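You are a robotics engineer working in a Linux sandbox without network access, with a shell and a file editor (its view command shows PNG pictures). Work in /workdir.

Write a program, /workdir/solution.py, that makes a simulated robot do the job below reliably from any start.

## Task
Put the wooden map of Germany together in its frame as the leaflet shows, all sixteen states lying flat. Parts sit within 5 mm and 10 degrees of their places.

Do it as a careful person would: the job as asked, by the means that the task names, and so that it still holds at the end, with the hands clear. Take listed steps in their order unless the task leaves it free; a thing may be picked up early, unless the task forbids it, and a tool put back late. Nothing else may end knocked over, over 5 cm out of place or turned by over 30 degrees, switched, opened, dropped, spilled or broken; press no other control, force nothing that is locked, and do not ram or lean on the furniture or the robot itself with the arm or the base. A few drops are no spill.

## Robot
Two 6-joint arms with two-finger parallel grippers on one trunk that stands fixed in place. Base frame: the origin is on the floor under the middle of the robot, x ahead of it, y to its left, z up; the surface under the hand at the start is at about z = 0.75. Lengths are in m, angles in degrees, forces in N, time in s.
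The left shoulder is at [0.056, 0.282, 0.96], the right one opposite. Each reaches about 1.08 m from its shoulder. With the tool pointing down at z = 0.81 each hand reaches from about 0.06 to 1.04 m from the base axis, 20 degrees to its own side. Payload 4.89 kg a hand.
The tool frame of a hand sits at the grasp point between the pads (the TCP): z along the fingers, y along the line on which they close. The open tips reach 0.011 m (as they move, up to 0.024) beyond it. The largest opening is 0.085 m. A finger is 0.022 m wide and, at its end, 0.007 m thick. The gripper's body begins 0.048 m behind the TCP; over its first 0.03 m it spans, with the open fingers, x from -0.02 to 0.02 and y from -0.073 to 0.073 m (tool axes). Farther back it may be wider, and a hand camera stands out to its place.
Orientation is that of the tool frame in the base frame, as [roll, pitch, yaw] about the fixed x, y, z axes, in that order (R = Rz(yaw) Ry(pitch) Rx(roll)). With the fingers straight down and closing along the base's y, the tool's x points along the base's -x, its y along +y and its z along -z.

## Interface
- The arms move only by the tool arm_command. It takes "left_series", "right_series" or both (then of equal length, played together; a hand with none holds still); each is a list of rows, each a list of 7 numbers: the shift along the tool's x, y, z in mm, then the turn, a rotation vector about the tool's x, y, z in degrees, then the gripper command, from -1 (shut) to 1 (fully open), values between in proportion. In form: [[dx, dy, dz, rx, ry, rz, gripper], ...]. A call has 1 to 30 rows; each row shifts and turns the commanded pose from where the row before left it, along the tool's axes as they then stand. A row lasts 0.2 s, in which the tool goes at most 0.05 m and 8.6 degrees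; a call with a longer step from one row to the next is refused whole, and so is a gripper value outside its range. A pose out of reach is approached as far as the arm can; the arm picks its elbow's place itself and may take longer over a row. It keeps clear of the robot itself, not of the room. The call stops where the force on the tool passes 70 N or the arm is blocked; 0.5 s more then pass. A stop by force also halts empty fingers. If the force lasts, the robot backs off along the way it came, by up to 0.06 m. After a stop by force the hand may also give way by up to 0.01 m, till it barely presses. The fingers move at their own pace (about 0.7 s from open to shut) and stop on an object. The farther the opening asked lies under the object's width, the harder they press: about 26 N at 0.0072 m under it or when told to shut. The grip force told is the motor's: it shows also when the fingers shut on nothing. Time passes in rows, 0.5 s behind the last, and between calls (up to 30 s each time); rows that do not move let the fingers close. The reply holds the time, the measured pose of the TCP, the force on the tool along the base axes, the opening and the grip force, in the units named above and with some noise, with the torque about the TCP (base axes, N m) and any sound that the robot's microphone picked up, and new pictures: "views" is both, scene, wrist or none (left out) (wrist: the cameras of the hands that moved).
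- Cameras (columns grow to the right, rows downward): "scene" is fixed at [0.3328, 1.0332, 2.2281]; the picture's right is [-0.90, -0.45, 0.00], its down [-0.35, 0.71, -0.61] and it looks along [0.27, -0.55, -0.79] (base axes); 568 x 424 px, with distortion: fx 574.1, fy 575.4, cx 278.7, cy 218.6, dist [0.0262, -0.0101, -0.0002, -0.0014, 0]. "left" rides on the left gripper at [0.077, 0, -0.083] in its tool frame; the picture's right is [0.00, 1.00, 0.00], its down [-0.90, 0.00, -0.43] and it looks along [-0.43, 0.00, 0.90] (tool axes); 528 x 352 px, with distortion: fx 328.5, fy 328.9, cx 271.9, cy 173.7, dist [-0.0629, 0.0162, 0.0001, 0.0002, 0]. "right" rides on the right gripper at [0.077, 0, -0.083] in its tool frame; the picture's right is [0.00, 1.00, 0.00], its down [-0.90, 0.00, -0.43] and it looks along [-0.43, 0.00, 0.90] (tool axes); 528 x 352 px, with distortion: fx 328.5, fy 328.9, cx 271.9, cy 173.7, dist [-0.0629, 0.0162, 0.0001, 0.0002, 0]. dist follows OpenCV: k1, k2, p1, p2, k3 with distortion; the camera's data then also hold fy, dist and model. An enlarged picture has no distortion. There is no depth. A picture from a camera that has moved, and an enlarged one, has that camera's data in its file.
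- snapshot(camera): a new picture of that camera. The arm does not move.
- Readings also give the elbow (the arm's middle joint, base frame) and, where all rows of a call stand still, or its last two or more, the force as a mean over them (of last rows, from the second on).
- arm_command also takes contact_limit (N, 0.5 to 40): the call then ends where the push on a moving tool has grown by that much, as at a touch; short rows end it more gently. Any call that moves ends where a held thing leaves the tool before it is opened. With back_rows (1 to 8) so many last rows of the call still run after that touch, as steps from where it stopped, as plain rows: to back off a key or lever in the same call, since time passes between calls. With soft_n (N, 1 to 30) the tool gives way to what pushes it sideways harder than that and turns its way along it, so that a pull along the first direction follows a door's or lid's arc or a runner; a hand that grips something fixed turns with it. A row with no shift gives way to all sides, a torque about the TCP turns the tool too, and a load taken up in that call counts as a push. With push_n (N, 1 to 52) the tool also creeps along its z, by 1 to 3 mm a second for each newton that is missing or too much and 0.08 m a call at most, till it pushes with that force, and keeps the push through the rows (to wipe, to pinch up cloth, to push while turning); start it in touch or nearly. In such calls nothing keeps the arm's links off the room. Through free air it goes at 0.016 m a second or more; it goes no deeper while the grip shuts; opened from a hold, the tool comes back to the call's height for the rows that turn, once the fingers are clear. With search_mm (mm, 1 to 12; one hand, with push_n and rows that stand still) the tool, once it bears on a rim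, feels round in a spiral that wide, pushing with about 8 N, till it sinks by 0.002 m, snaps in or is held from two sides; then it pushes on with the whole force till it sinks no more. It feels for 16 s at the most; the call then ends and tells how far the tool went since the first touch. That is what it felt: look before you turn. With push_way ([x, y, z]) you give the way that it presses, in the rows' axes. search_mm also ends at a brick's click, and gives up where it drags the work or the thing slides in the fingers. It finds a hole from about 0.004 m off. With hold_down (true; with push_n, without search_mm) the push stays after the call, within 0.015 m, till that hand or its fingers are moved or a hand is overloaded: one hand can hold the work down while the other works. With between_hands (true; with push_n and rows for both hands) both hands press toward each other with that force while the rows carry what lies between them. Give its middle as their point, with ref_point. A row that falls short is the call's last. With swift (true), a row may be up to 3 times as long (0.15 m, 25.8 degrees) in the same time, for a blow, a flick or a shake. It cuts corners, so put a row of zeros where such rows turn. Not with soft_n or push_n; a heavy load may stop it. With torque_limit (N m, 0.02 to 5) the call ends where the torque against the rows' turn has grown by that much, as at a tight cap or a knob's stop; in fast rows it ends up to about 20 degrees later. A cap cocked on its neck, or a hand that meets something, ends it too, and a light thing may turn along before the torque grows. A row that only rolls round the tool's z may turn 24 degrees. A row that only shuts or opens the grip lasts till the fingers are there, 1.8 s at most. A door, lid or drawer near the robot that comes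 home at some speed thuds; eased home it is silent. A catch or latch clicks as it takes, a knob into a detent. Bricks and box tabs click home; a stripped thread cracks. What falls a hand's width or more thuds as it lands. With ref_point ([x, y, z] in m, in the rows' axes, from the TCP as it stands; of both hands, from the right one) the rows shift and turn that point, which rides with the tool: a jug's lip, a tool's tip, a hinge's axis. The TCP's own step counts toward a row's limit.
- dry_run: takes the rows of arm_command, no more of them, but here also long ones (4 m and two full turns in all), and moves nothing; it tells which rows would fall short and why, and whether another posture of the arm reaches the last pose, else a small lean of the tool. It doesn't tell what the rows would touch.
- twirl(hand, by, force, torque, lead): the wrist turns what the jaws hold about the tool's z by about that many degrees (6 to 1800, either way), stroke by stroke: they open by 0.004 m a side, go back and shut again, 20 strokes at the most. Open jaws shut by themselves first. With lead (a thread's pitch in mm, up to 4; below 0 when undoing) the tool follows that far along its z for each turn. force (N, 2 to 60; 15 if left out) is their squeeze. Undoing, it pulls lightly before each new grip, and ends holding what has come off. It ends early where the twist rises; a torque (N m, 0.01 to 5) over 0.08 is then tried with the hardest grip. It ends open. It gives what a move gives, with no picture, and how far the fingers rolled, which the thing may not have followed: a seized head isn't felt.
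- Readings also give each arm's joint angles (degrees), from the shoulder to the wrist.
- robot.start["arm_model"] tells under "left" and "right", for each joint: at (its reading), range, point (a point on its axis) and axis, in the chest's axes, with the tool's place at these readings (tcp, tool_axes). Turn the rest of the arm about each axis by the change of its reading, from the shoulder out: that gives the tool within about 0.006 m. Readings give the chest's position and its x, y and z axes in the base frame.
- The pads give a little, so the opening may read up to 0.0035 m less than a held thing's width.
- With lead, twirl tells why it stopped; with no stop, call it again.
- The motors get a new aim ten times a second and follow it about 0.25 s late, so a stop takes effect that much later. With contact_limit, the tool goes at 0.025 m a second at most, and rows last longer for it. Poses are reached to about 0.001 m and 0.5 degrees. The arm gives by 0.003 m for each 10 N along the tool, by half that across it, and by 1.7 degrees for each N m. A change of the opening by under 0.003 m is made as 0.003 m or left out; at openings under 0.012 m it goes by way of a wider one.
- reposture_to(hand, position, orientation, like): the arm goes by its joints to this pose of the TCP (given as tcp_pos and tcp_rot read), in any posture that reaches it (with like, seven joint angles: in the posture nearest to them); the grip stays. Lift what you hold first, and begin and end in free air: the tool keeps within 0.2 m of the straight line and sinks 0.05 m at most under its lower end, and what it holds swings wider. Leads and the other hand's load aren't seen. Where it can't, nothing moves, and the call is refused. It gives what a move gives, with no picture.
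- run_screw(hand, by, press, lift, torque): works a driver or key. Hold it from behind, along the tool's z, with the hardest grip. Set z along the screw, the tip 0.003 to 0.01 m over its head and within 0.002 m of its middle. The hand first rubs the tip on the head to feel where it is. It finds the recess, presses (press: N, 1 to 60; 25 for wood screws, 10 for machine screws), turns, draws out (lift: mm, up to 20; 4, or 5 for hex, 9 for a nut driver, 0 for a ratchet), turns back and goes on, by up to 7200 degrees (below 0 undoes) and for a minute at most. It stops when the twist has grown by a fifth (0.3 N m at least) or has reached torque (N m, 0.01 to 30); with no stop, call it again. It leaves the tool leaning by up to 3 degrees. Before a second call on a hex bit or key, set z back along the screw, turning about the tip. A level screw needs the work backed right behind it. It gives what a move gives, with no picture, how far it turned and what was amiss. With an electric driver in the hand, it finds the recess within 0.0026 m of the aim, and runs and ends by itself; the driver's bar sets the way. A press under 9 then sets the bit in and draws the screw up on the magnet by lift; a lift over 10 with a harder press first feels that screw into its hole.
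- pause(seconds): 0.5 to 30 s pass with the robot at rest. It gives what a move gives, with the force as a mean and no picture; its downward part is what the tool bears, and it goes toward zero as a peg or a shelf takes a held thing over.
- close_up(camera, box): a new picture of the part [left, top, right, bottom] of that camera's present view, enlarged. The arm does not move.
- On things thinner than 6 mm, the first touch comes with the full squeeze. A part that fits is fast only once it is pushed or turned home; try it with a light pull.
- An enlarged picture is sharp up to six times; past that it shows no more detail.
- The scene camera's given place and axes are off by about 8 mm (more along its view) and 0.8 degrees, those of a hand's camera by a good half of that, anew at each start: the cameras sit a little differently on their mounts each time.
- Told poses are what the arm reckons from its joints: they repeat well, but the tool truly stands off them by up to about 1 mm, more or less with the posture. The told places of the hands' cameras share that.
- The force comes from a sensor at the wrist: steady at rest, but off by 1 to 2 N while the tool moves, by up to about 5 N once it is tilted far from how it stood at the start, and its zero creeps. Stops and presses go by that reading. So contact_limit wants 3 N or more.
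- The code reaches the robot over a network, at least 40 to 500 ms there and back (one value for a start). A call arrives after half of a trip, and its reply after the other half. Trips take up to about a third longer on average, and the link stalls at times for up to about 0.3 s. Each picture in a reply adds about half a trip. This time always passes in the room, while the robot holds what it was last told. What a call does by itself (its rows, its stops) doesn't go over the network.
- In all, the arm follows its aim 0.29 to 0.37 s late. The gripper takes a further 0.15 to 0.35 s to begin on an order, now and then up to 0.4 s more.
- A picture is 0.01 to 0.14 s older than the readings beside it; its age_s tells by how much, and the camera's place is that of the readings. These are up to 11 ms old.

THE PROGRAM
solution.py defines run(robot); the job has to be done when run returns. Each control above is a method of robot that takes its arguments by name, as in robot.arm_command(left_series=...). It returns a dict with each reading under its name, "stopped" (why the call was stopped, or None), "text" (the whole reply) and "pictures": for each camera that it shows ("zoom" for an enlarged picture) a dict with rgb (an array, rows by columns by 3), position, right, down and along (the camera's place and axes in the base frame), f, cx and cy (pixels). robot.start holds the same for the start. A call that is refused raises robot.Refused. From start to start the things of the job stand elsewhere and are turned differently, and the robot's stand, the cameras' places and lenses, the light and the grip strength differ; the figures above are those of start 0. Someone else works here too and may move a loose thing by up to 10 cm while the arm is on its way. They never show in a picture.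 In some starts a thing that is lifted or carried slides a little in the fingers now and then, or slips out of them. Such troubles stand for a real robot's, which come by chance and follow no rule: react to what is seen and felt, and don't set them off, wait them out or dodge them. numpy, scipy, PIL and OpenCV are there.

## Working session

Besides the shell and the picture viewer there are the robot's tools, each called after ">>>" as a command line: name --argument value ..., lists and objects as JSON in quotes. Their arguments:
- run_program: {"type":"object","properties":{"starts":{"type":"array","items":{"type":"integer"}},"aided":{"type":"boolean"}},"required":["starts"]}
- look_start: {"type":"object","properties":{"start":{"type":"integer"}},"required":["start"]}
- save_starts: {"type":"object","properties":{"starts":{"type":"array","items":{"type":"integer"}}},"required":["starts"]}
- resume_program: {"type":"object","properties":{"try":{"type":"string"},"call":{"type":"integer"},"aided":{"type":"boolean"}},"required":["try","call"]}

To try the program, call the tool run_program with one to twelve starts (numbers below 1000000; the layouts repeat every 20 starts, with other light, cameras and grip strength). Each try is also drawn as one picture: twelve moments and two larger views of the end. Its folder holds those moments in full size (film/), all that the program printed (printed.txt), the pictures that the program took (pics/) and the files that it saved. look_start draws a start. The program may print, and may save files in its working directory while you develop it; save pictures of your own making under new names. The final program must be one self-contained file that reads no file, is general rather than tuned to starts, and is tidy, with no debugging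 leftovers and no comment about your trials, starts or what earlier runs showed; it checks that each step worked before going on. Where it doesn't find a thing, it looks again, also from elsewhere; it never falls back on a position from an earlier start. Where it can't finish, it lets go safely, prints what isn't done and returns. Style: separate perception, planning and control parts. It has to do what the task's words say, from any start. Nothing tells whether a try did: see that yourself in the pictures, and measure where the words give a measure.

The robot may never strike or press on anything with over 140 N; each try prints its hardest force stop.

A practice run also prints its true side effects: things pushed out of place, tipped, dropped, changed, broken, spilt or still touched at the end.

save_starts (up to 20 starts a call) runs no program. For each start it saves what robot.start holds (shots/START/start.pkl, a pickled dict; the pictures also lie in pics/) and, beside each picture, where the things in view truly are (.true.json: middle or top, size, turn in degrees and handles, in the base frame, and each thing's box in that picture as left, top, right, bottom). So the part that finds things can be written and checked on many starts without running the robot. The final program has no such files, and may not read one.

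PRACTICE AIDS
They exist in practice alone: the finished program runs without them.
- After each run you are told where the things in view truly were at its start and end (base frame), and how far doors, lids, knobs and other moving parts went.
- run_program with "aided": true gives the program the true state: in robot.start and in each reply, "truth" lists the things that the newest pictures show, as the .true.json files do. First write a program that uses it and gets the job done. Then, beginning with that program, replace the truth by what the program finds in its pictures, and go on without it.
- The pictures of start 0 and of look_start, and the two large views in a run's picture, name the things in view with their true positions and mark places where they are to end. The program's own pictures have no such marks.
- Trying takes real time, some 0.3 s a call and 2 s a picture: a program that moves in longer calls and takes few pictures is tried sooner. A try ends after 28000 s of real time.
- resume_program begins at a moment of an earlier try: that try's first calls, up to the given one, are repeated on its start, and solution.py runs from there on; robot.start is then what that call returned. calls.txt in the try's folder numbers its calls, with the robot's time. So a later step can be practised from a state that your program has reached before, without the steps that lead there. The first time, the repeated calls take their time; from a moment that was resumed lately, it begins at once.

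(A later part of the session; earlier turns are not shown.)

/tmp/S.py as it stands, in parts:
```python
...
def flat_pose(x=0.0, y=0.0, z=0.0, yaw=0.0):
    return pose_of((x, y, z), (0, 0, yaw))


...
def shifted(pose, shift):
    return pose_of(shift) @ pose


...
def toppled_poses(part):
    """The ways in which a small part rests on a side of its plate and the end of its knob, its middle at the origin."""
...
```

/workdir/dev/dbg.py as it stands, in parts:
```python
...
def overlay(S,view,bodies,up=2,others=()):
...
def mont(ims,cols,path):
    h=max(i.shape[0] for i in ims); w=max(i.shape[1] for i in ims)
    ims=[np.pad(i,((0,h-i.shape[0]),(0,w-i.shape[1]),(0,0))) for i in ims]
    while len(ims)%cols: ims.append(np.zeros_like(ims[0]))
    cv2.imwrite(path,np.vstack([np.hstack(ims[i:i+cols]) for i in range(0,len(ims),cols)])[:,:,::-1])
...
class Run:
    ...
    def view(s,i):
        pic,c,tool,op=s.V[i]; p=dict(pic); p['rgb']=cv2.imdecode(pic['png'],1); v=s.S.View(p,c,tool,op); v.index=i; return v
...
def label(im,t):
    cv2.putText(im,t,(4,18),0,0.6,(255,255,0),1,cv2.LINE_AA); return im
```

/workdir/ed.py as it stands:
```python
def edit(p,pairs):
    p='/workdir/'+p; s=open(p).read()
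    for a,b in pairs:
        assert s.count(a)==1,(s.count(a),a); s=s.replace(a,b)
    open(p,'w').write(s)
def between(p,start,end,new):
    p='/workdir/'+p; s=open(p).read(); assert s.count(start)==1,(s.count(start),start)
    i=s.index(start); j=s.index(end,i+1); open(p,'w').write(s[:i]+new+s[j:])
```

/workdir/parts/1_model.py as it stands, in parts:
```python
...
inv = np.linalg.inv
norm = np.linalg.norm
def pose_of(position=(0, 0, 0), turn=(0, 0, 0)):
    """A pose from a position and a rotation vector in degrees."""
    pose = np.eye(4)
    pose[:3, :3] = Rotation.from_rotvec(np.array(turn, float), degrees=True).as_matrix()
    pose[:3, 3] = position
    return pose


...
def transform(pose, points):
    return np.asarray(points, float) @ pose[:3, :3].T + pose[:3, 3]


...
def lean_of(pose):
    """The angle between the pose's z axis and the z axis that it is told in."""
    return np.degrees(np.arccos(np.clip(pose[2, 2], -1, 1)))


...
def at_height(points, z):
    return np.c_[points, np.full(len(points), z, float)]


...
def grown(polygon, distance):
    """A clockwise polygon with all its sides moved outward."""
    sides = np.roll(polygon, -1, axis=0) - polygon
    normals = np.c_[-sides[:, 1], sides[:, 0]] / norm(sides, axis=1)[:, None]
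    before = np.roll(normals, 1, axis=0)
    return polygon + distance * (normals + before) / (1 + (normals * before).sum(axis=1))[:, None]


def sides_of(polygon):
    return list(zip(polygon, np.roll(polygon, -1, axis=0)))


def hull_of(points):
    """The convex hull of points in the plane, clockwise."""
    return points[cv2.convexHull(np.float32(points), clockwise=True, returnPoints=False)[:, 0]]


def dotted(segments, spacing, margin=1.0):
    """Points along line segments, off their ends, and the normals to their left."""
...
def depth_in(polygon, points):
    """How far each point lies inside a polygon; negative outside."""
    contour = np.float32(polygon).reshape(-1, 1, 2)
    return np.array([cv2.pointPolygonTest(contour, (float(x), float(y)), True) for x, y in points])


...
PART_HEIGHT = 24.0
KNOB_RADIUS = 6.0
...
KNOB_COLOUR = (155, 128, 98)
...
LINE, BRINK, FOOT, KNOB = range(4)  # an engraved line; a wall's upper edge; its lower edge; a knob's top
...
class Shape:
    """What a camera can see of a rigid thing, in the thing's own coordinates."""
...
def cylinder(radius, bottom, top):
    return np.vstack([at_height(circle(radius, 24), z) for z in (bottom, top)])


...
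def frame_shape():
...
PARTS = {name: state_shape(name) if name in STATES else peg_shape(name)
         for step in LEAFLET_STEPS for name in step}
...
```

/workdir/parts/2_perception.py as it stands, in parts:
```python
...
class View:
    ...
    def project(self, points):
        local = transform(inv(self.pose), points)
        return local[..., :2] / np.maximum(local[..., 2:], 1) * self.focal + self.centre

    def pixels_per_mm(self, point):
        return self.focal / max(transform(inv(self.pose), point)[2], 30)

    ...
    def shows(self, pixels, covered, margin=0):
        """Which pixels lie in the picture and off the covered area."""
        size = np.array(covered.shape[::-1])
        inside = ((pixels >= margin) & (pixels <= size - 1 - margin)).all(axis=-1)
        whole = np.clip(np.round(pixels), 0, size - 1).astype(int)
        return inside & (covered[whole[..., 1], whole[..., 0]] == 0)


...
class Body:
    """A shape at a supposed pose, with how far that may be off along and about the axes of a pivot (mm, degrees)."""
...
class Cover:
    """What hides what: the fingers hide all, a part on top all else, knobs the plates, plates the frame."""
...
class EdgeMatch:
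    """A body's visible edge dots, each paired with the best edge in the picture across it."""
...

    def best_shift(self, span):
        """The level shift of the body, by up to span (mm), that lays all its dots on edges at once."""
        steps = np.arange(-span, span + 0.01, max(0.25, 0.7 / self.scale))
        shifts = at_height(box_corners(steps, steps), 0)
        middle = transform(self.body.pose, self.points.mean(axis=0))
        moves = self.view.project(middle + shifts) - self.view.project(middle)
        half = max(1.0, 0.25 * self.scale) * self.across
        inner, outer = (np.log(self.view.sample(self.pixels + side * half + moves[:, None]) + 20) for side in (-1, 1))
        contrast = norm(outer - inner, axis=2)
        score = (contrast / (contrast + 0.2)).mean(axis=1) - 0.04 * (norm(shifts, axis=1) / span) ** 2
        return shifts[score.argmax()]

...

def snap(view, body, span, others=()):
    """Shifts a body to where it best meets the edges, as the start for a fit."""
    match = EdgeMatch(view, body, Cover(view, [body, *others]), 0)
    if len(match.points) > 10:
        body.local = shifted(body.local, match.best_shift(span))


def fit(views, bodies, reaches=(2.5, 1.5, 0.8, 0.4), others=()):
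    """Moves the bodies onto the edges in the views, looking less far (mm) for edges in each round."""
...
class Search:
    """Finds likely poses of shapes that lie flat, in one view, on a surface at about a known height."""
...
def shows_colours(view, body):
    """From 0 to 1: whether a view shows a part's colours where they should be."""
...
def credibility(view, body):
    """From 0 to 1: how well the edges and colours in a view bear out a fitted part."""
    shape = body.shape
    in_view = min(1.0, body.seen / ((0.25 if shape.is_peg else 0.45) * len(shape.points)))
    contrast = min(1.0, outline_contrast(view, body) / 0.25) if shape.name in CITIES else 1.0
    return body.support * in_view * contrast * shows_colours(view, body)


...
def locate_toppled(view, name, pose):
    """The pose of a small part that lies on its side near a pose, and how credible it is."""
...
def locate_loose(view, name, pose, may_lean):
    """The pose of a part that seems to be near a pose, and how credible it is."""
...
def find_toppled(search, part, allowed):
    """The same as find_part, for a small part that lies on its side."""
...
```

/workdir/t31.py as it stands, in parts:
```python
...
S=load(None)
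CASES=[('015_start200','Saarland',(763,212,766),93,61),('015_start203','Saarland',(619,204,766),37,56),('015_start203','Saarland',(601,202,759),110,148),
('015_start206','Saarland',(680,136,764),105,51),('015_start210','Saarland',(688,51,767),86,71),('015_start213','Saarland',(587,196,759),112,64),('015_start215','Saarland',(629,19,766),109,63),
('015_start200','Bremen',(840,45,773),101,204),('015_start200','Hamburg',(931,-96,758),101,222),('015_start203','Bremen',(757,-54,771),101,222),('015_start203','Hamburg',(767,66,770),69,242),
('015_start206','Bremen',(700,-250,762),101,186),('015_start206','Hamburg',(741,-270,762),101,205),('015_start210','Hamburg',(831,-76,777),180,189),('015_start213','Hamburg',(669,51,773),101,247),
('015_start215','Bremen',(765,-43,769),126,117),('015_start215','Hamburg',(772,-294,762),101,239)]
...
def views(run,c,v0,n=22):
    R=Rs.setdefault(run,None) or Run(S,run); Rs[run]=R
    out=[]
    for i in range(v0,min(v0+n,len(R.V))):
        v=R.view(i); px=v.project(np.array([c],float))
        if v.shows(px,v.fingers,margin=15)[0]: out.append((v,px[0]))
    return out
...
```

View /workdir/v/a.png

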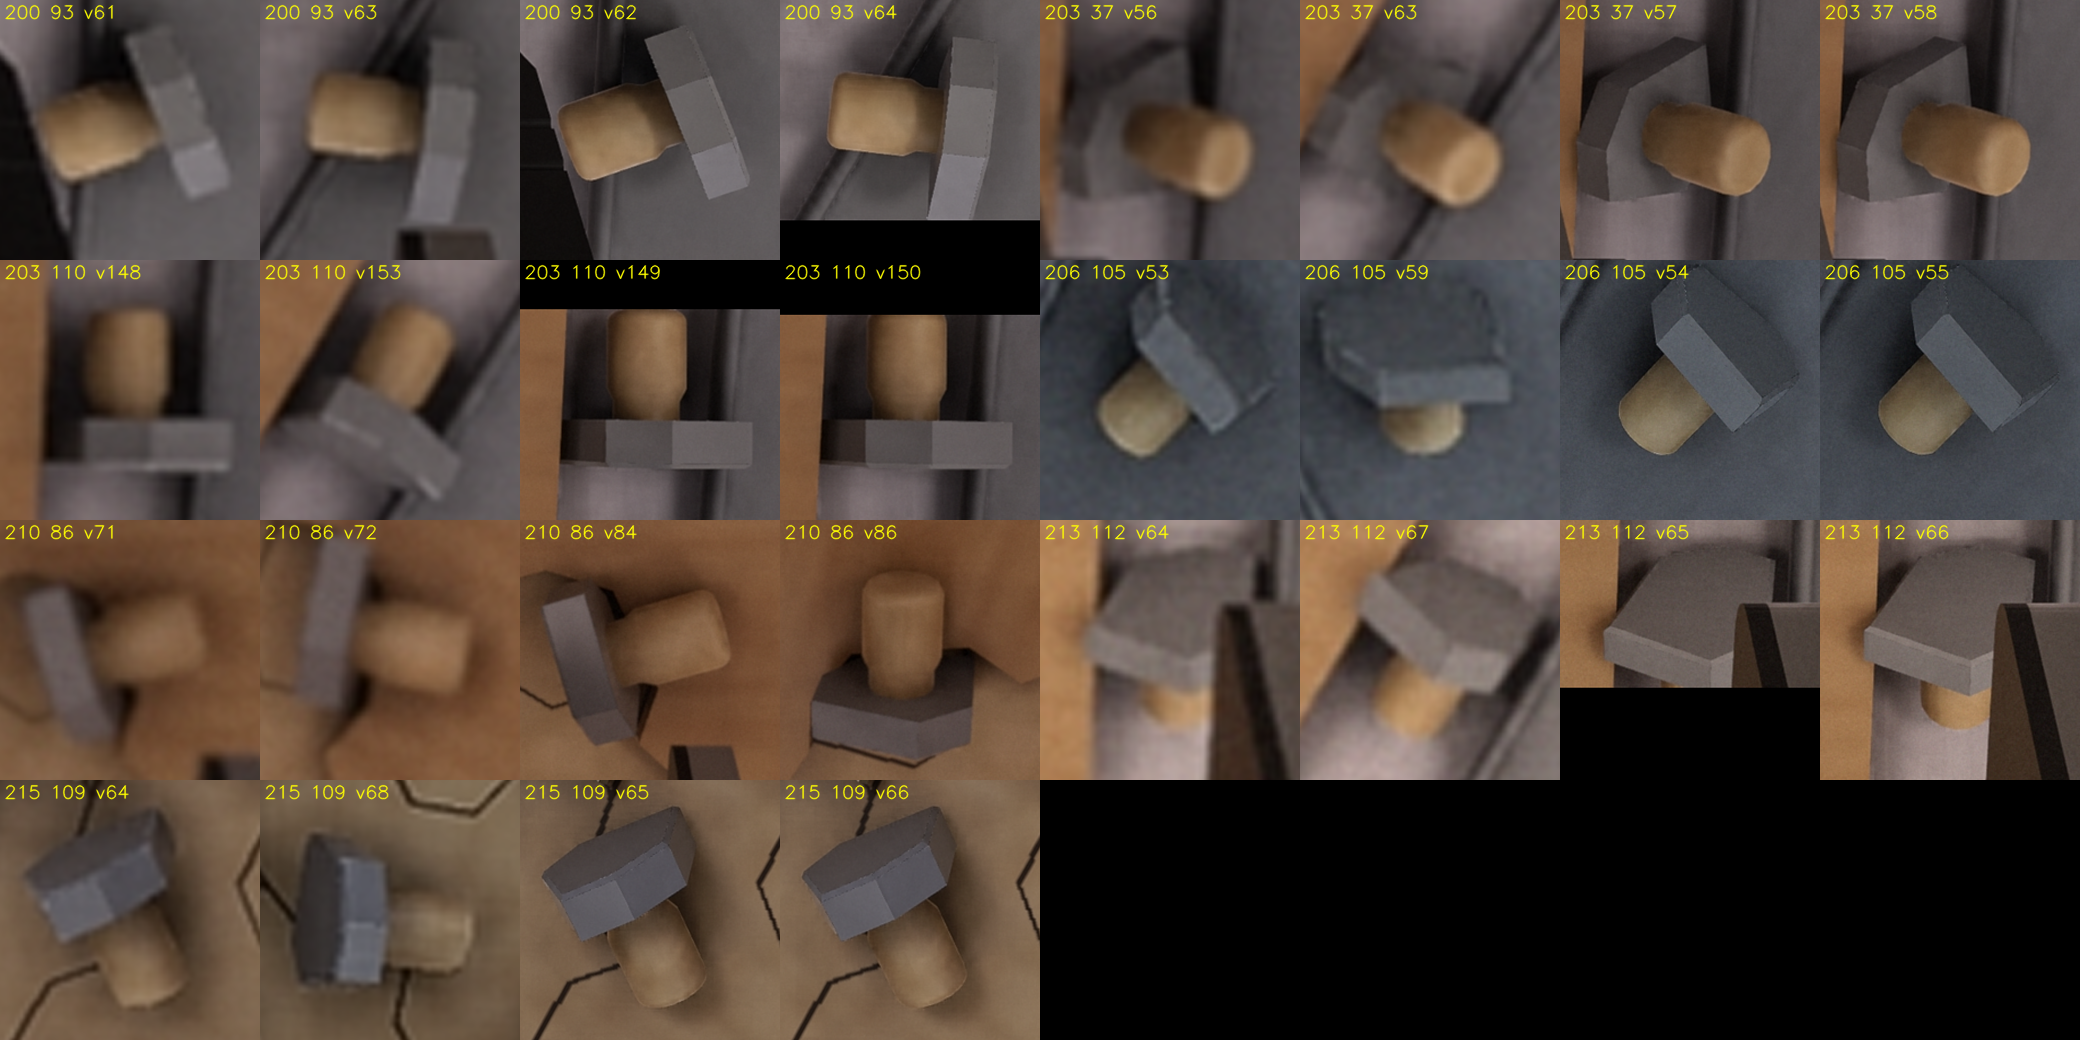

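```bash
cd /workdir && for d in runs/*; do n=$(grep -ciE "left the tool|slipped" $d/printed.txt); if [ $n -gt 0 ]; then echo "$d: $(grep -iE 'left the tool|slipped' $d/printed.txt | cut -c1-40 | tr '\n' '|')"; fi; done; ls runs | cut -c1-3 | uniq -c | tr '\n' ' '; grep -h "left the tool" -B6 runs/*/dev.txt | grep -E "==|left the" | cut -c1-200 | head -50
```

```text
runs/006_start3: Bremen: stopped in row 3 (left hand): th|
runs/012_start205: Schleswig-Holstein: stopped in row 6 (le|
runs/013_start212: North Rhine-Westphalia: stopped in row 6|Saxony-Anhalt: stopped in row 5 (right h|Brandenburg: stopped in row 6 (left hand|
runs/014_start212: Mecklenburg: stopped in row 5 (right han|
runs/015_start200: Baden-Wuerttemberg: stopped in row 5 (le|
runs/015_start203: Schleswig-Holstein: stopped in row 10 (l|
runs/015_start210: North Rhine-Westphalia: stopped in row 1|
runs/015_start213: Brandenburg: stopped in row 5 (left hand|
runs/015_start215: Baden-Wuerttemberg: stopped in row 6 (le|
      1 002       1 003       1 004       1 005       1 006       3 007       1 008       6 009       1 010       1 011       8 012       6 013       4 014       6 015 == Schleswig-Holstein left cost 1.4 tilt -0 heading -4->24 direct True t=243.3 cpu=12
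  !! follow: stopped in row 6 (left hand): the held thing left the tool; the commanded pose is now the measured one t=263.4 at [822.0, 190.0, 830.0] op 0.0
  !! move: stopped in row 6 (left hand): the held thing left the tool; the commanded pose is now the measured one t=263.4 at [822.0, 190.0, 830.0] op 0.0
  !! carry: stopped in row 6 (left hand): the held thing left the tool; the commanded pose is now the measured one t=263.4
== North Rhine-Westphalia right cost 1.6 tilt -0 heading -47->-40 direct True t=104.8 cpu=11
  !! follow: stopped in row 6 (right hand): the held thing left the tool; the commanded pose is now the measured one t=117.0 at [807.0, -81.0, 836.0] op 0.0
  !! move: stopped in row 6 (right hand): the held thing left the tool; the commanded pose is now the measured one t=117.0 at [807.0, -81.0, 836.0] op 0.0
  !! carry: stopped in row 6 (right hand): the held thing left the tool; the commanded pose is now the measured one t=117.0
== Saxony-Anhalt right cost 7.4 tilt -24 heading 12->130 direct True t=154.2 cpu=13
  !! follow: stopped in row 5 (right hand): the held thing left the tool; the commanded pose is now the measured one t=168.8 at [1012.0, -210.0, 833.0] op 0.0
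  !! move: stopped in row 5 (right hand): the held thing left the tool; the commanded pose is now the measured one t=168.8 at [1012.0, -210.0, 833.0] op 0.0
== Brandenburg left cost 2.5 tilt -0 heading 8->70 direct True t=240.6 cpu=15
  !! follow: stopped in row 6 (left hand): the held thing left the tool; the commanded pose is now the measured one t=253.4 at [695.0, 201.0, 830.0] op 0.0
  !! move: stopped in row 6 (left hand): the held thing left the tool; the commanded pose is now the measured one t=253.4 at [695.0, 201.0, 830.0] op 0.0
  !! carry: stopped in row 6 (left hand): the held thing left the tool; the commanded pose is now the measured one t=253.4
== Mecklenburg right cost 1.0 tilt -0 heading -26->-20 direct True t=349.1 cpu=23
  !! follow: stopped in row 5 (right hand): the held thing left the tool; the commanded pose is now the measured one t=366.3 at [653.0, -385.0, 831.0] op 0.0
  !! move: stopped in row 5 (right hand): the held thing left the tool; the commanded pose is now the measured one t=366.3 at [653.0, -385.0, 831.0] op 0.0
== Baden-Wuerttemberg left cost 0.9 tilt -0 heading -38->30 direct True t=291.1 cpu=15
  !! follow: stopped in row 5 (left hand): the held thing left the tool; the commanded pose is now the measured one t=303.4 at [898.0, 285.0, 831.0] op 0.0
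  !! move: stopped in row 5 (left hand): the held thing left the tool; the commanded pose is now the measured one t=303.4 at [898.0, 285.0, 831.0] op 0.0
  !! carry: stopped in row 5 (left hand): the held thing left the tool; the commanded pose is now the measured one t=303.4
== Schleswig-Holstein left cost 1.4 tilt -0 heading 27->50 direct True t=278.4 cpu=11
  !! follow: stopped in row 10 (left hand): the held thing left the tool; the commanded pose is now the measured one t=302.2 at [794.0, 80.0, 830.0] op 0.0
  !! move: stopped in row 10 (left hand): the held thing left the tool; the commanded pose is now the measured one t=302.2 at [794.0, 80.0, 830.0] op 0.0
  !! carry: stopped in row 10 (left hand): the held thing left the tool; the commanded pose is now the measured one t=302.2
== North Rhine-Westphalia right cost 1.4 tilt -0 heading 46->-28 direct True t=79.4 cpu=9
  !! follow: stopped in row 1 (right hand): the held thing left the tool; the commanded pose is now the measured one t=91.4 at [838.0, -448.0, 830.0] op 0.0
  !! move: stopped in row 1 (right hand): the held thing left the tool; the commanded pose is now the measured one t=91.4 at [838.0, -448.0, 830.0] op 0.0
  !! carry: stopped in row 1 (right hand): the held thing left the tool; the commanded pose is now the measured one t=91.4
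== Brandenburg left cost 2.4 tilt -0 heading 146->-151 direct True t=160.6 cpu=12
  !! follow: stopped in row 5 (left hand): the held thing left the tool; the commanded pose is now the measured one t=178.6 at [491.0, 455.0, 830.0] op 0.0
  !! move: stopped in row 5 (left hand): the held thing left the tool; the commanded pose is now the measured one t=178.6 at [491.0, 455.0, 830.0] op 0.0
  !! carry: stopped in row 5 (left hand): the held thing left the tool; the commanded pose is now the measured one t=178.6
== Baden-Wuerttemberg left cost 1.0 tilt -0 heading -39->28 direct True t=301.4 cpu=12
  !! follow: stopped in row 6 (left hand): the held thing left the tool; the commanded pose is now the measured one t=316.4 at [672.0, 71.0, 830.0] op 0.0
  !! move: stopped in row 6 (left hand): the held thing left the tool; the commanded pose is now the measured one t=316.4 at [672.0, 71.0, 830.0] op 0.0
  !! carry: stopped in row 6 (left hand): the held thing left the tool; the commanded pose is now the measured one t=316.4grep: runs/002_start3/printed.txt: No such file or directory
bash: [: -gt: unary operator expected
```

```bash
cd /workdir && cp -r parts parts_v12 && cat ed.py && python3 - <<'E'
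from ed import *
between('parts/1_model.py','def silhouette(part, pose, eye):','def frame_shape():','''def solids_of(part):
    """The corners of a small part's plate and of its knob, each with its colour."""
    plate = [at_height(grown(part.outline, -0.5), 0), *(at_height(part.outline, z) for z in (0.5, part.top))]
    knob = [cylinder(KNOB_RADIUS, part.top if part.is_peg else part.top + 4.5, PART_HEIGHT - 1.3),
            cylinder(KNOB_RADIUS - 1.3, part.top, PART_HEIGHT)]
    return (np.vstack(plate), part.colour), (np.vstack(knob), part.colour if part.is_peg else KNOB_COLOUR)


def silhouette(part, pose, eye):
    """The contour that a small part shows to a point, as a shape that faces the point, and that shape's pose."""
    middle = transform(pose, (0, 0, PART_HEIGHT / 2))
    distance = norm(eye - middle)
    facing = pose_of(middle, Rotation.align_vectors([eye - middle], [(0, 0, 1)])[0].as_rotvec(degrees=True))
    solids = [(transform(inv(facing) @ pose, corners), colour) for corners, colour in solids_of(part)]
    seen = [corners[:, :2] * distance / (distance - corners[:, 2:]) for corners, _ in solids]
    in_front = None if part.is_peg else int((inv(pose) @ facing)[2, 2] > 0)
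    dots, swatches = [], []
    for index, (corners, colour) in enumerate(solids):
        rim = cv2.convexHull(np.float32(seen[index]), clockwise=True, returnPoints=False)[:, 0]
        points, normals = dotted([side for side in sides_of(corners[rim]) if norm((side[1] - side[0])[:2]) > 0.4],
                                 spacing=0.7, margin=0)
        beside = depth_in(hull_of(seen[1 - index]), points[:, :2] * distance / (distance - points[:, 2:])) < -0.5
        kept = beside | (index == in_front)
        dots.append((points[kept], at_height(normals[kept] / norm(normals[kept], axis=1)[:, None], 0)))
        swatches.append((dots[-1][0] - 2.0 * dots[-1][1], colour))
    points, outward = (np.vstack(arrays) for arrays in zip(*dots))
    return Shape(part.name, hull_of(np.vstack(seen)), [], 0.0, part.colour, points, outward,
                 np.full(len(points), BRINK), np.zeros(len(points)), swatches), facing


''')
between('parts/2_perception.py','def locate_toppled(view, name, pose):','def locate_loose(','''def locate_toppled(view, name, pose):
    """The pose of a small part that lies on its side near a pose, and how credible it is."""
    for span, reaches in ((5, (2, 1.2)), (0, (1.5, 0.9)), (0, (0.9, 0.6))):
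        shape, facing = silhouette(PARTS[name], pose, view.pose[:3, 3])
        body = Body(shape, facing, (5, 5, 2, 5, 5, 12))
        if span:
            snap(view, body, span)
        fit([view], [body], reaches)
        pose = body.pose @ inv(facing) @ pose
    return pose, credibility(view, body)


''')
E
cat > t32.py <<'E'
from t31 import *
import time
r=lambda x,n=0: np.round(x,n).tolist()
def show(v,n,p,c):
    sh,l=S.silhouette(S.PARTS[n],p,v.pose[:3,3]); o=overlay(S,v,[S.Body(sh,l,np.ones(6))],1)
    px=v.project(np.array([c],float))[0]; M=np.array([[1,0,130-px[0]],[0,1,130-px[1]]]); return cv2.warpAffine(o,M,(260,260))
ims=[]
sel=CASES[int(sys.argv[1]):int(sys.argv[2])]
for run,name,c,tilt,v0 in sel:
    vs=views(run,c,v0,14); c=np.array(c,float); out=f'{run[-3:]} {name[:4]} {tilt}:'; k=0
    for j,(v,px) in enumerate(vs):
        if v.focal>=400: continue
        t=time.time(); f=S.find_toppled(S.Search(v,761),S.PARTS[name],S.anywhere)
        d=[np.linalg.norm(v.project(S.transform(p,[(0,0,12)]))[0]-px)/v.pixels_per_mm(c) for p,_ in f]
        good=[i for i,x in enumerate(d) if x<6]
        out+=f'\n   v{v.index} {time.time()-t:.1f}s n{len(f)} '
        bad=[b for (p,b),x in zip(f,d) if x>12]
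        out+=f'false {max(bad,default=0):.2f} '
        if not good: out+='NONE'; continue
        p,b=f[good[0]]; out+=f'rank {good[0]} cred {b:.2f} lean {S.lean_of(p):.0f}'
        z=[x for x,_ in vs[j+1:j+2] if x.focal>=400 and x.index==v.index+1]
        if z:
            p,b=S.locate_toppled(z[0],name,p); out+=f' | zoom cred {b:.2f} lean {S.lean_of(p):.0f} err {r(S.transform(p,(0,0,12))-c)}'
            if k<2: ims.append(label(show(z[0],name,p,c),f'{run[-3:]} v{z[0].index} {b:.2f}')); k+=1
    print(out)
mont(ims,7,'v/a.png')
E
python3 t32.py 0 7
```

```text
def edit(p,pairs):
    p='/workdir/'+p; s=open(p).read()
    for a,b in pairs:
        assert s.count(a)==1,(s.count(a),a); s=s.replace(a,b)
    open(p,'w').write(s)
def between(p,start,end,new):
    p='/workdir/'+p; s=open(p).read(); assert s.count(start)==1,(s.count(start),start)
    i=s.index(start); j=s.index(end,i+1); open(p,'w').write(s[:i]+new+s[j:])
200 Saar 93:
   v61 1.8s n18 false 0.52 rank 0 cred 0.73 lean 110 | zoom cred 0.36 lean 111 err [-4.0, 2.0, 1.0]
   v63 1.9s n18 false 0.56 NONE
   v68 2.3s n18 false 0.49 rank 0 cred 0.95 lean 95 | zoom cred 0.91 lean 94 err [0.0, -1.0, -3.0]
   v70 1.6s n18 false 0.48 rank 0 cred 0.68 lean 100
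203 Saar 37:
   v56 1.7s n18 false 0.52 NONE
   v63 2.0s n18 false 0.68 NONE
   v68 1.9s n18 false 0.49 NONE
203 Saar 110:
   v148 1.7s n18 false 0.59 NONE
   v153 1.7s n18 false 0.58 rank 0 cred 0.63 lean 104 | zoom cred 0.49 lean 101 err [-2.0, 2.0, 9.0]
   v156 1.7s n18 false 0.73 NONE
   v159 1.3s n18 false 0.56 rank 0 cred 0.71 lean 112 | zoom cred 0.85 lean 111 err [-0.0, -0.0, -2.0]
206 Saar 105:
   v53 2.1s n18 false 0.48 rank 0 cred 0.85 lean 107 | zoom cred 0.91 lean 106 err [0.0, -0.0, -5.0]
   v59 2.2s n18 false 0.30 rank 0 cred 0.61 lean 110 | zoom cred 0.12 lean 104 err [-2.0, -3.0, -1.0]
210 Saar 86:
   v71 1.2s n5 false 0.37 NONE
   v72 1.3s n7 false 0.48 NONE
   v74 2.1s n18 false 0.59 NONE
   v77 1.3s n18 false 0.42 NONE
   v83 0.8s n13 false 0.35 NONE
213 Saar 112:
   v64 1.3s n18 false 0.56 rank 1 cred 0.57 lean 110 | zoom cred 0.32 lean 110 err [-4.0, -3.0, 7.0]
   v67 1.7s n18 false 0.59 rank 6 cred 0.49 lean 109 | zoom cred 0.43 lean 111 err [-2.0, -3.0, 12.0]
   v72 1.3s n18 false 0.51 rank 0 cred 0.88 lean 116 | zoom cred 0.88 lean 113 err [3.0, 2.0, -3.0]
215 Saar 109:
   v64 1.8s n18 false 0.51 rank 0 cred 0.72 lean 112 | zoom cred 0.48 lean 112 err [4.0, -1.0, -3.0]
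   v68 1.6s n18 false 0.62 rank 0 cred 0.73 lean 109 | zoom cred 0.96 lean 109 err [2.0, -1.0, -0.0]
   v76 1.0s n18 false 0.46 NONE
```

View /workdir/v/a.png

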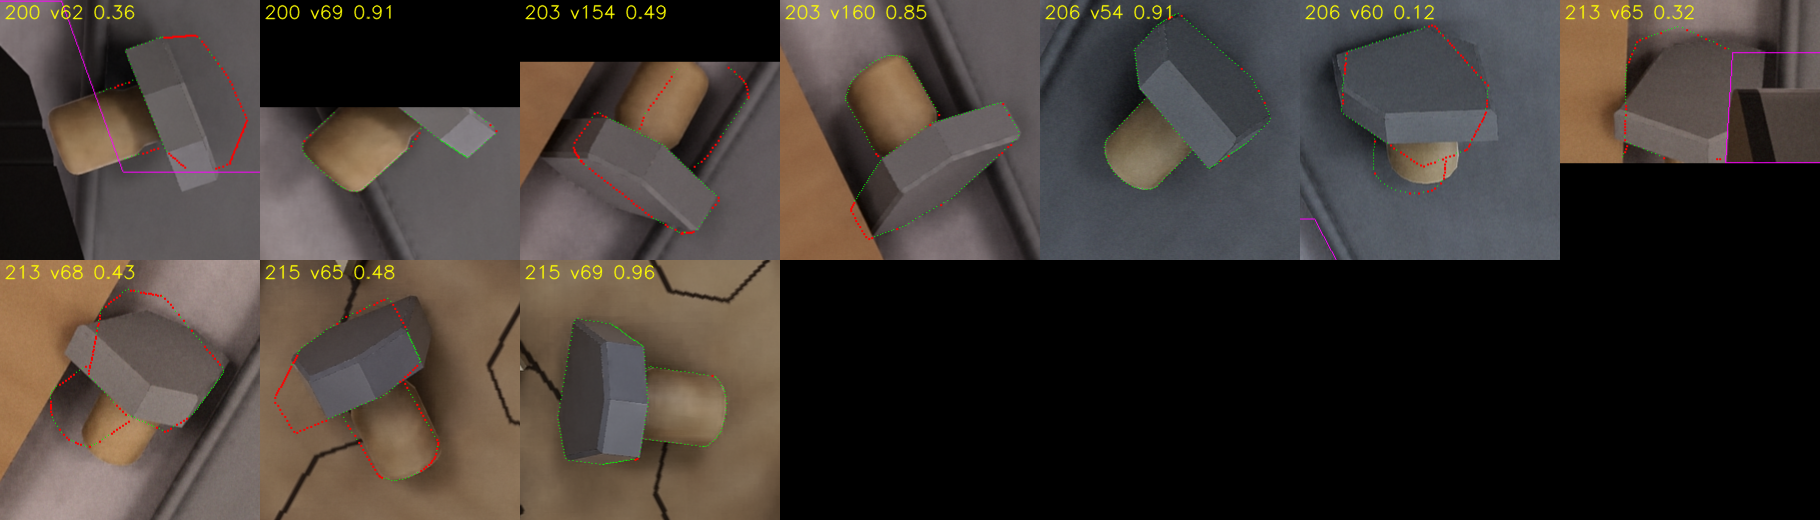

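```bash
cd /workdir && python3 - <<'E'
from ed import *
edit('parts/2_perception.py',[
('''    def best_shift(self, span):
        """The level shift of the body, by up to span (mm), that lays all its dots on edges at once."""
        steps = np.arange(-span, span + 0.01, max(0.25, 0.7 / self.scale))
''','''    def best_shift(self, span, step):
        """The level shift of the body, by up to span (mm), that lays all its dots on edges at once, and its score."""
        steps = np.arange(-span, span + 0.01, max(step, 0.7 / self.scale))
'''),
('half = max(1.0, 0.25 * self.scale) * self.across','half = max(1.0, step * self.scale) * self.across'),
('return shifts[score.argmax()]','return shifts[score.argmax()], score.max()'),
('''def snap(view, body, span, others=()):
    """Shifts a body to where it best meets the edges, as the start for a fit."""
    match = EdgeMatch(view, body, Cover(view, [body, *others]), 0)
    if len(match.points) > 10:
        body.local = shifted(body.local, match.best_shift(span))
''','''def snap(view, body, span, others=(), step=0.25):
    """Shifts a body to where it best meets the edges, as the start for a fit; tells how well it meets them."""
    match = EdgeMatch(view, body, Cover(view, [body, *others]), 0)
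    if len(match.points) <= 10:
        return 0.0
    shift, score = match.best_shift(span, step)
    body.local = shifted(body.local, shift)
    return score
'''),
('''def locate_loose(''','''def orient_toppled(view, name, point):
    """The same as locate_toppled, for a part whose middle is near a point, and that may lie any way round."""
    guesses = []
    for resting, yaw in product(toppled_poses(PARTS[name]), range(0, 360, 15)):
        pose = flat_pose(*point, yaw) @ resting
        shape, facing = silhouette(PARTS[name], pose, view.pose[:3, 3])
        body = Body(shape, facing, np.ones(6))
        score = snap(view, body, 10, step=0.8) * shows_colours(view, body)
        guesses.append((score, body.pose @ inv(facing) @ pose))
    guesses.sort(key=lambda guess: -guess[0])
    return max((locate_toppled(view, name, pose) for _, pose in guesses[:6]), key=lambda found: found[1])


def locate_loose('''),
])
E
cat > t33.py <<'E'
from t31 import *
import time
r=lambda x,n=0: np.round(x,n).tolist()
def show(v,n,p,c):
    sh,l=S.silhouette(S.PARTS[n],p,v.pose[:3,3]); o=overlay(S,v,[S.Body(sh,l,np.ones(6))],1)
    px=v.project(np.array([c],float))[0]; M=np.array([[1,0,130-px[0]],[0,1,130-px[1]]]); return cv2.warpAffine(o,M,(260,260))
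ims=[]; rng=np.random.default_rng(0)
sel=CASES[int(sys.argv[1]):int(sys.argv[2])]
for run,name,c,tilt,v0 in sel:
    vs=views(run,c,v0,18); c=np.array(c,float); out=f'{run[-3:]} {name[:4]} {tilt}:'; k=0; last=None
    for v,px in vs:
        if v.focal<400 or not v.shows(px[None],v.fingers,margin=70)[0] or (last is not None and np.allclose(last,v.pose,atol=1)): continue
        last=v.pose
        ray=c-v.pose[:3,3]; g=c+ray*(766-c[2])/ray[2]+np.r_[rng.uniform(-5,5,2),0]
        t=time.time(); p,b=S.orient_toppled(v,name,g)
        out+=f'\n  v{v.index} {time.time()-t:.1f}s cred {b:.2f} lean {S.lean_of(p):.0f} az {np.degrees(np.arctan2(p[1,2],p[0,2])):.0f} err {r(S.transform(p,(0,0,12))-c)}'
        if k<2: ims.append(label(show(v,name,p,c),f'{run[-3:]} v{v.index} {b:.2f}')); k+=1
    print(out)
mont(ims,7,'v/a.png')
E
python3 t33.py 0 17
```

```text
200 Saar 93:
  v62 1.2s cred 0.47 lean 102 az -127 err [-1.0, -7.0, -0.0]
  v64 2.0s cred 0.68 lean 101 az -64 err [-2.0, -1.0, 0.0]
203 Saar 37:
  v57 1.6s cred 0.70 lean 105 az 62 err [0.0, -1.0, 2.0]
  v64 1.6s cred 0.61 lean 109 az 18 err [-4.0, -2.0, -1.0]
  v69 1.7s cred 0.57 lean 105 az 45 err [-1.0, 1.0, 3.0]
203 Saar 110:
  v149 1.7s cred 0.84 lean 110 az 180 err [-2.0, -2.0, 5.0]
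  v155 1.8s cred 0.65 lean 112 az 179 err [0.0, 0.0, -5.0]
  v157 1.8s cred 0.70 lean 110 az -180 err [1.0, -0.0, -3.0]
  v160 1.8s cred 0.86 lean 111 az 179 err [-0.0, -0.0, -2.0]
206 Saar 105:
  v54 1.8s cred 0.91 lean 106 az -11 err [0.0, -0.0, -5.0]
  v60 1.7s cred 0.93 lean 106 az -11 err [1.0, 0.0, -5.0]
  v64 1.8s cred 0.69 lean 105 az -12 err [6.0, -1.0, -4.0]
  v66 1.8s cred 0.95 lean 106 az -11 err [0.0, -0.0, -5.0]
210 Saar 86:
  v84 1.6s cred 0.65 lean 106 az 101 err [3.0, -1.0, -6.0]
  v86 1.8s cred 0.68 lean 109 az 108 err [-2.0, -0.0, 5.0]
  v88 1.7s cred 0.57 lean 109 az -134 err [-1.0, -6.0, -2.0]
213 Saar 112:
  v66 1.4s cred 0.75 lean 113 az 13 err [-2.0, 3.0, 5.0]
  v68 1.7s cred 0.97 lean 112 az 3 err [1.0, 2.0, -1.0]
  v73 1.9s cred 0.61 lean 111 az 12 err [-2.0, 3.0, 4.0]
  v79 1.9s cred 0.95 lean 112 az 3 err [1.0, 1.0, 0.0]
215 Saar 109:
  v65 1.9s cred 0.82 lean 109 az 50 err [2.0, -0.0, -1.0]
  v69 1.9s cred 0.96 lean 109 az 50 err [2.0, -1.0, -0.0]
  v72 2.0s cred 0.92 lean 108 az 50 err [2.0, -1.0, -1.0]
  v77 1.4s cred 0.40 lean 104 az 5 err [-6.0, -2.0, -1.0]
200 Brem 101:
  v205 0.5s cred 0.53 lean 96 az 80 err [2.0, -5.0, -7.0]
  v210 0.5s cred 0.83 lean 101 az -94 err [0.0, -1.0, 1.0]
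  v213 0.5s cred 0.85 lean 96 az -94 err [-0.0, 2.0, -3.0]
  v218 0.4s cred 0.01 lean 89 az -97 err [-1.0, -22.0, -10.0]
200 Hamb 101:
  v229 0.5s cred 0.88 lean 99 az 88 err [1.0, -1.0, -2.0]
203 Brem 101:
  v223 0.5s cred 0.34 lean 99 az -46 err [-0.0, 0.0, -0.0]
  v226 0.5s cred 0.96 lean 101 az -46 err [0.0, 1.0, 0.0]
  v228 0.6s cred 0.93 lean 101 az -47 err [0.0, 0.0, 0.0]
  v230 0.5s cred 0.88 lean 99 az -46 err [-1.0, 1.0, -2.0]
  v236 0.5s cred 0.92 lean 102 az -49 err [1.0, 1.0, -2.0]
  v238 0.5s cred 0.83 lean 99 az -49 err [1.0, 1.0, -2.0]
203 Hamb 69:
  v244 0.5s cred 0.83 lean 74 az -34 err [-1.0, 1.0, -1.0]
  v252 0.5s cred 0.73 lean 103 az -36 err [-1.0, 0.0, -4.0]
206 Brem 101:
  v187 0.6s cred 0.96 lean 101 az -90 err [-1.0, 0.0, 2.0]
  v188 0.5s cred 0.93 lean 100 az -90 err [-0.0, -0.0, -1.0]
  v190 0.5s cred 0.86 lean 95 az -92 err [2.0, -0.0, -5.0]
  v194 0.5s cred 0.91 lean 100 az -90 err [-0.0, -0.0, -1.0]
  v196 0.5s cred 0.79 lean 96 az -94 err [3.0, -1.0, -6.0]
  v200 0.5s cred 0.92 lean 102 az -92 err [1.0, -0.0, -1.0]
206 Hamb 101:
  v206 0.5s cred 0.90 lean 102 az 125 err [1.0, -0.0, -1.0]
  v211 0.5s cred 0.96 lean 102 az 125 err [0.0, 0.0, -0.0]
  v214 0.4s cred 0.90 lean 104 az 123 err [1.0, -0.0, -4.0]
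  v217 0.5s cred 0.94 lean 102 az 124 err [-0.0, -0.0, -0.0]
  v221 0.5s cred 0.88 lean 103 az 123 err [1.0, -0.0, -4.0]
210 Hamb 180:
  v190 0.5s cred 0.68 lean 119 az -57 err [9.0, -9.0, -12.0]
  v198 0.5s cred 0.41 lean 104 az -32 err [7.0, -11.0, -10.0]
  v201 0.4s cred 0.60 lean 101 az -36 err [7.0, -2.0, -10.0]
  v206 0.5s cred 0.56 lean 97 az -61 err [7.0, -4.0, -7.0]
213 Hamb 101:
  v248 0.5s cred 0.68 lean 100 az 99 err [4.0, -0.0, -9.0]
215 Brem 126:
  v118 0.5s cred 0.60 lean 119 az 14 err [2.0, -1.0, -4.0]
  v122 0.5s cred 0.93 lean 125 az 13 err [1.0, 1.0, 0.0]
  v126 0.5s cred 0.63 lean 107 az 25 err [4.0, -1.0, -6.0]
  v129 0.5s cred 0.45 lean 100 az -146 err [1.0, -3.0, -3.0]
215 Hamb 101:
  v240 0.5s cred 0.88 lean 102 az -124 err [1.0, -1.0, -2.0]
  v244 0.5s cred 0.96 lean 101 az -124 err [0.0, -1.0, -0.0]
```

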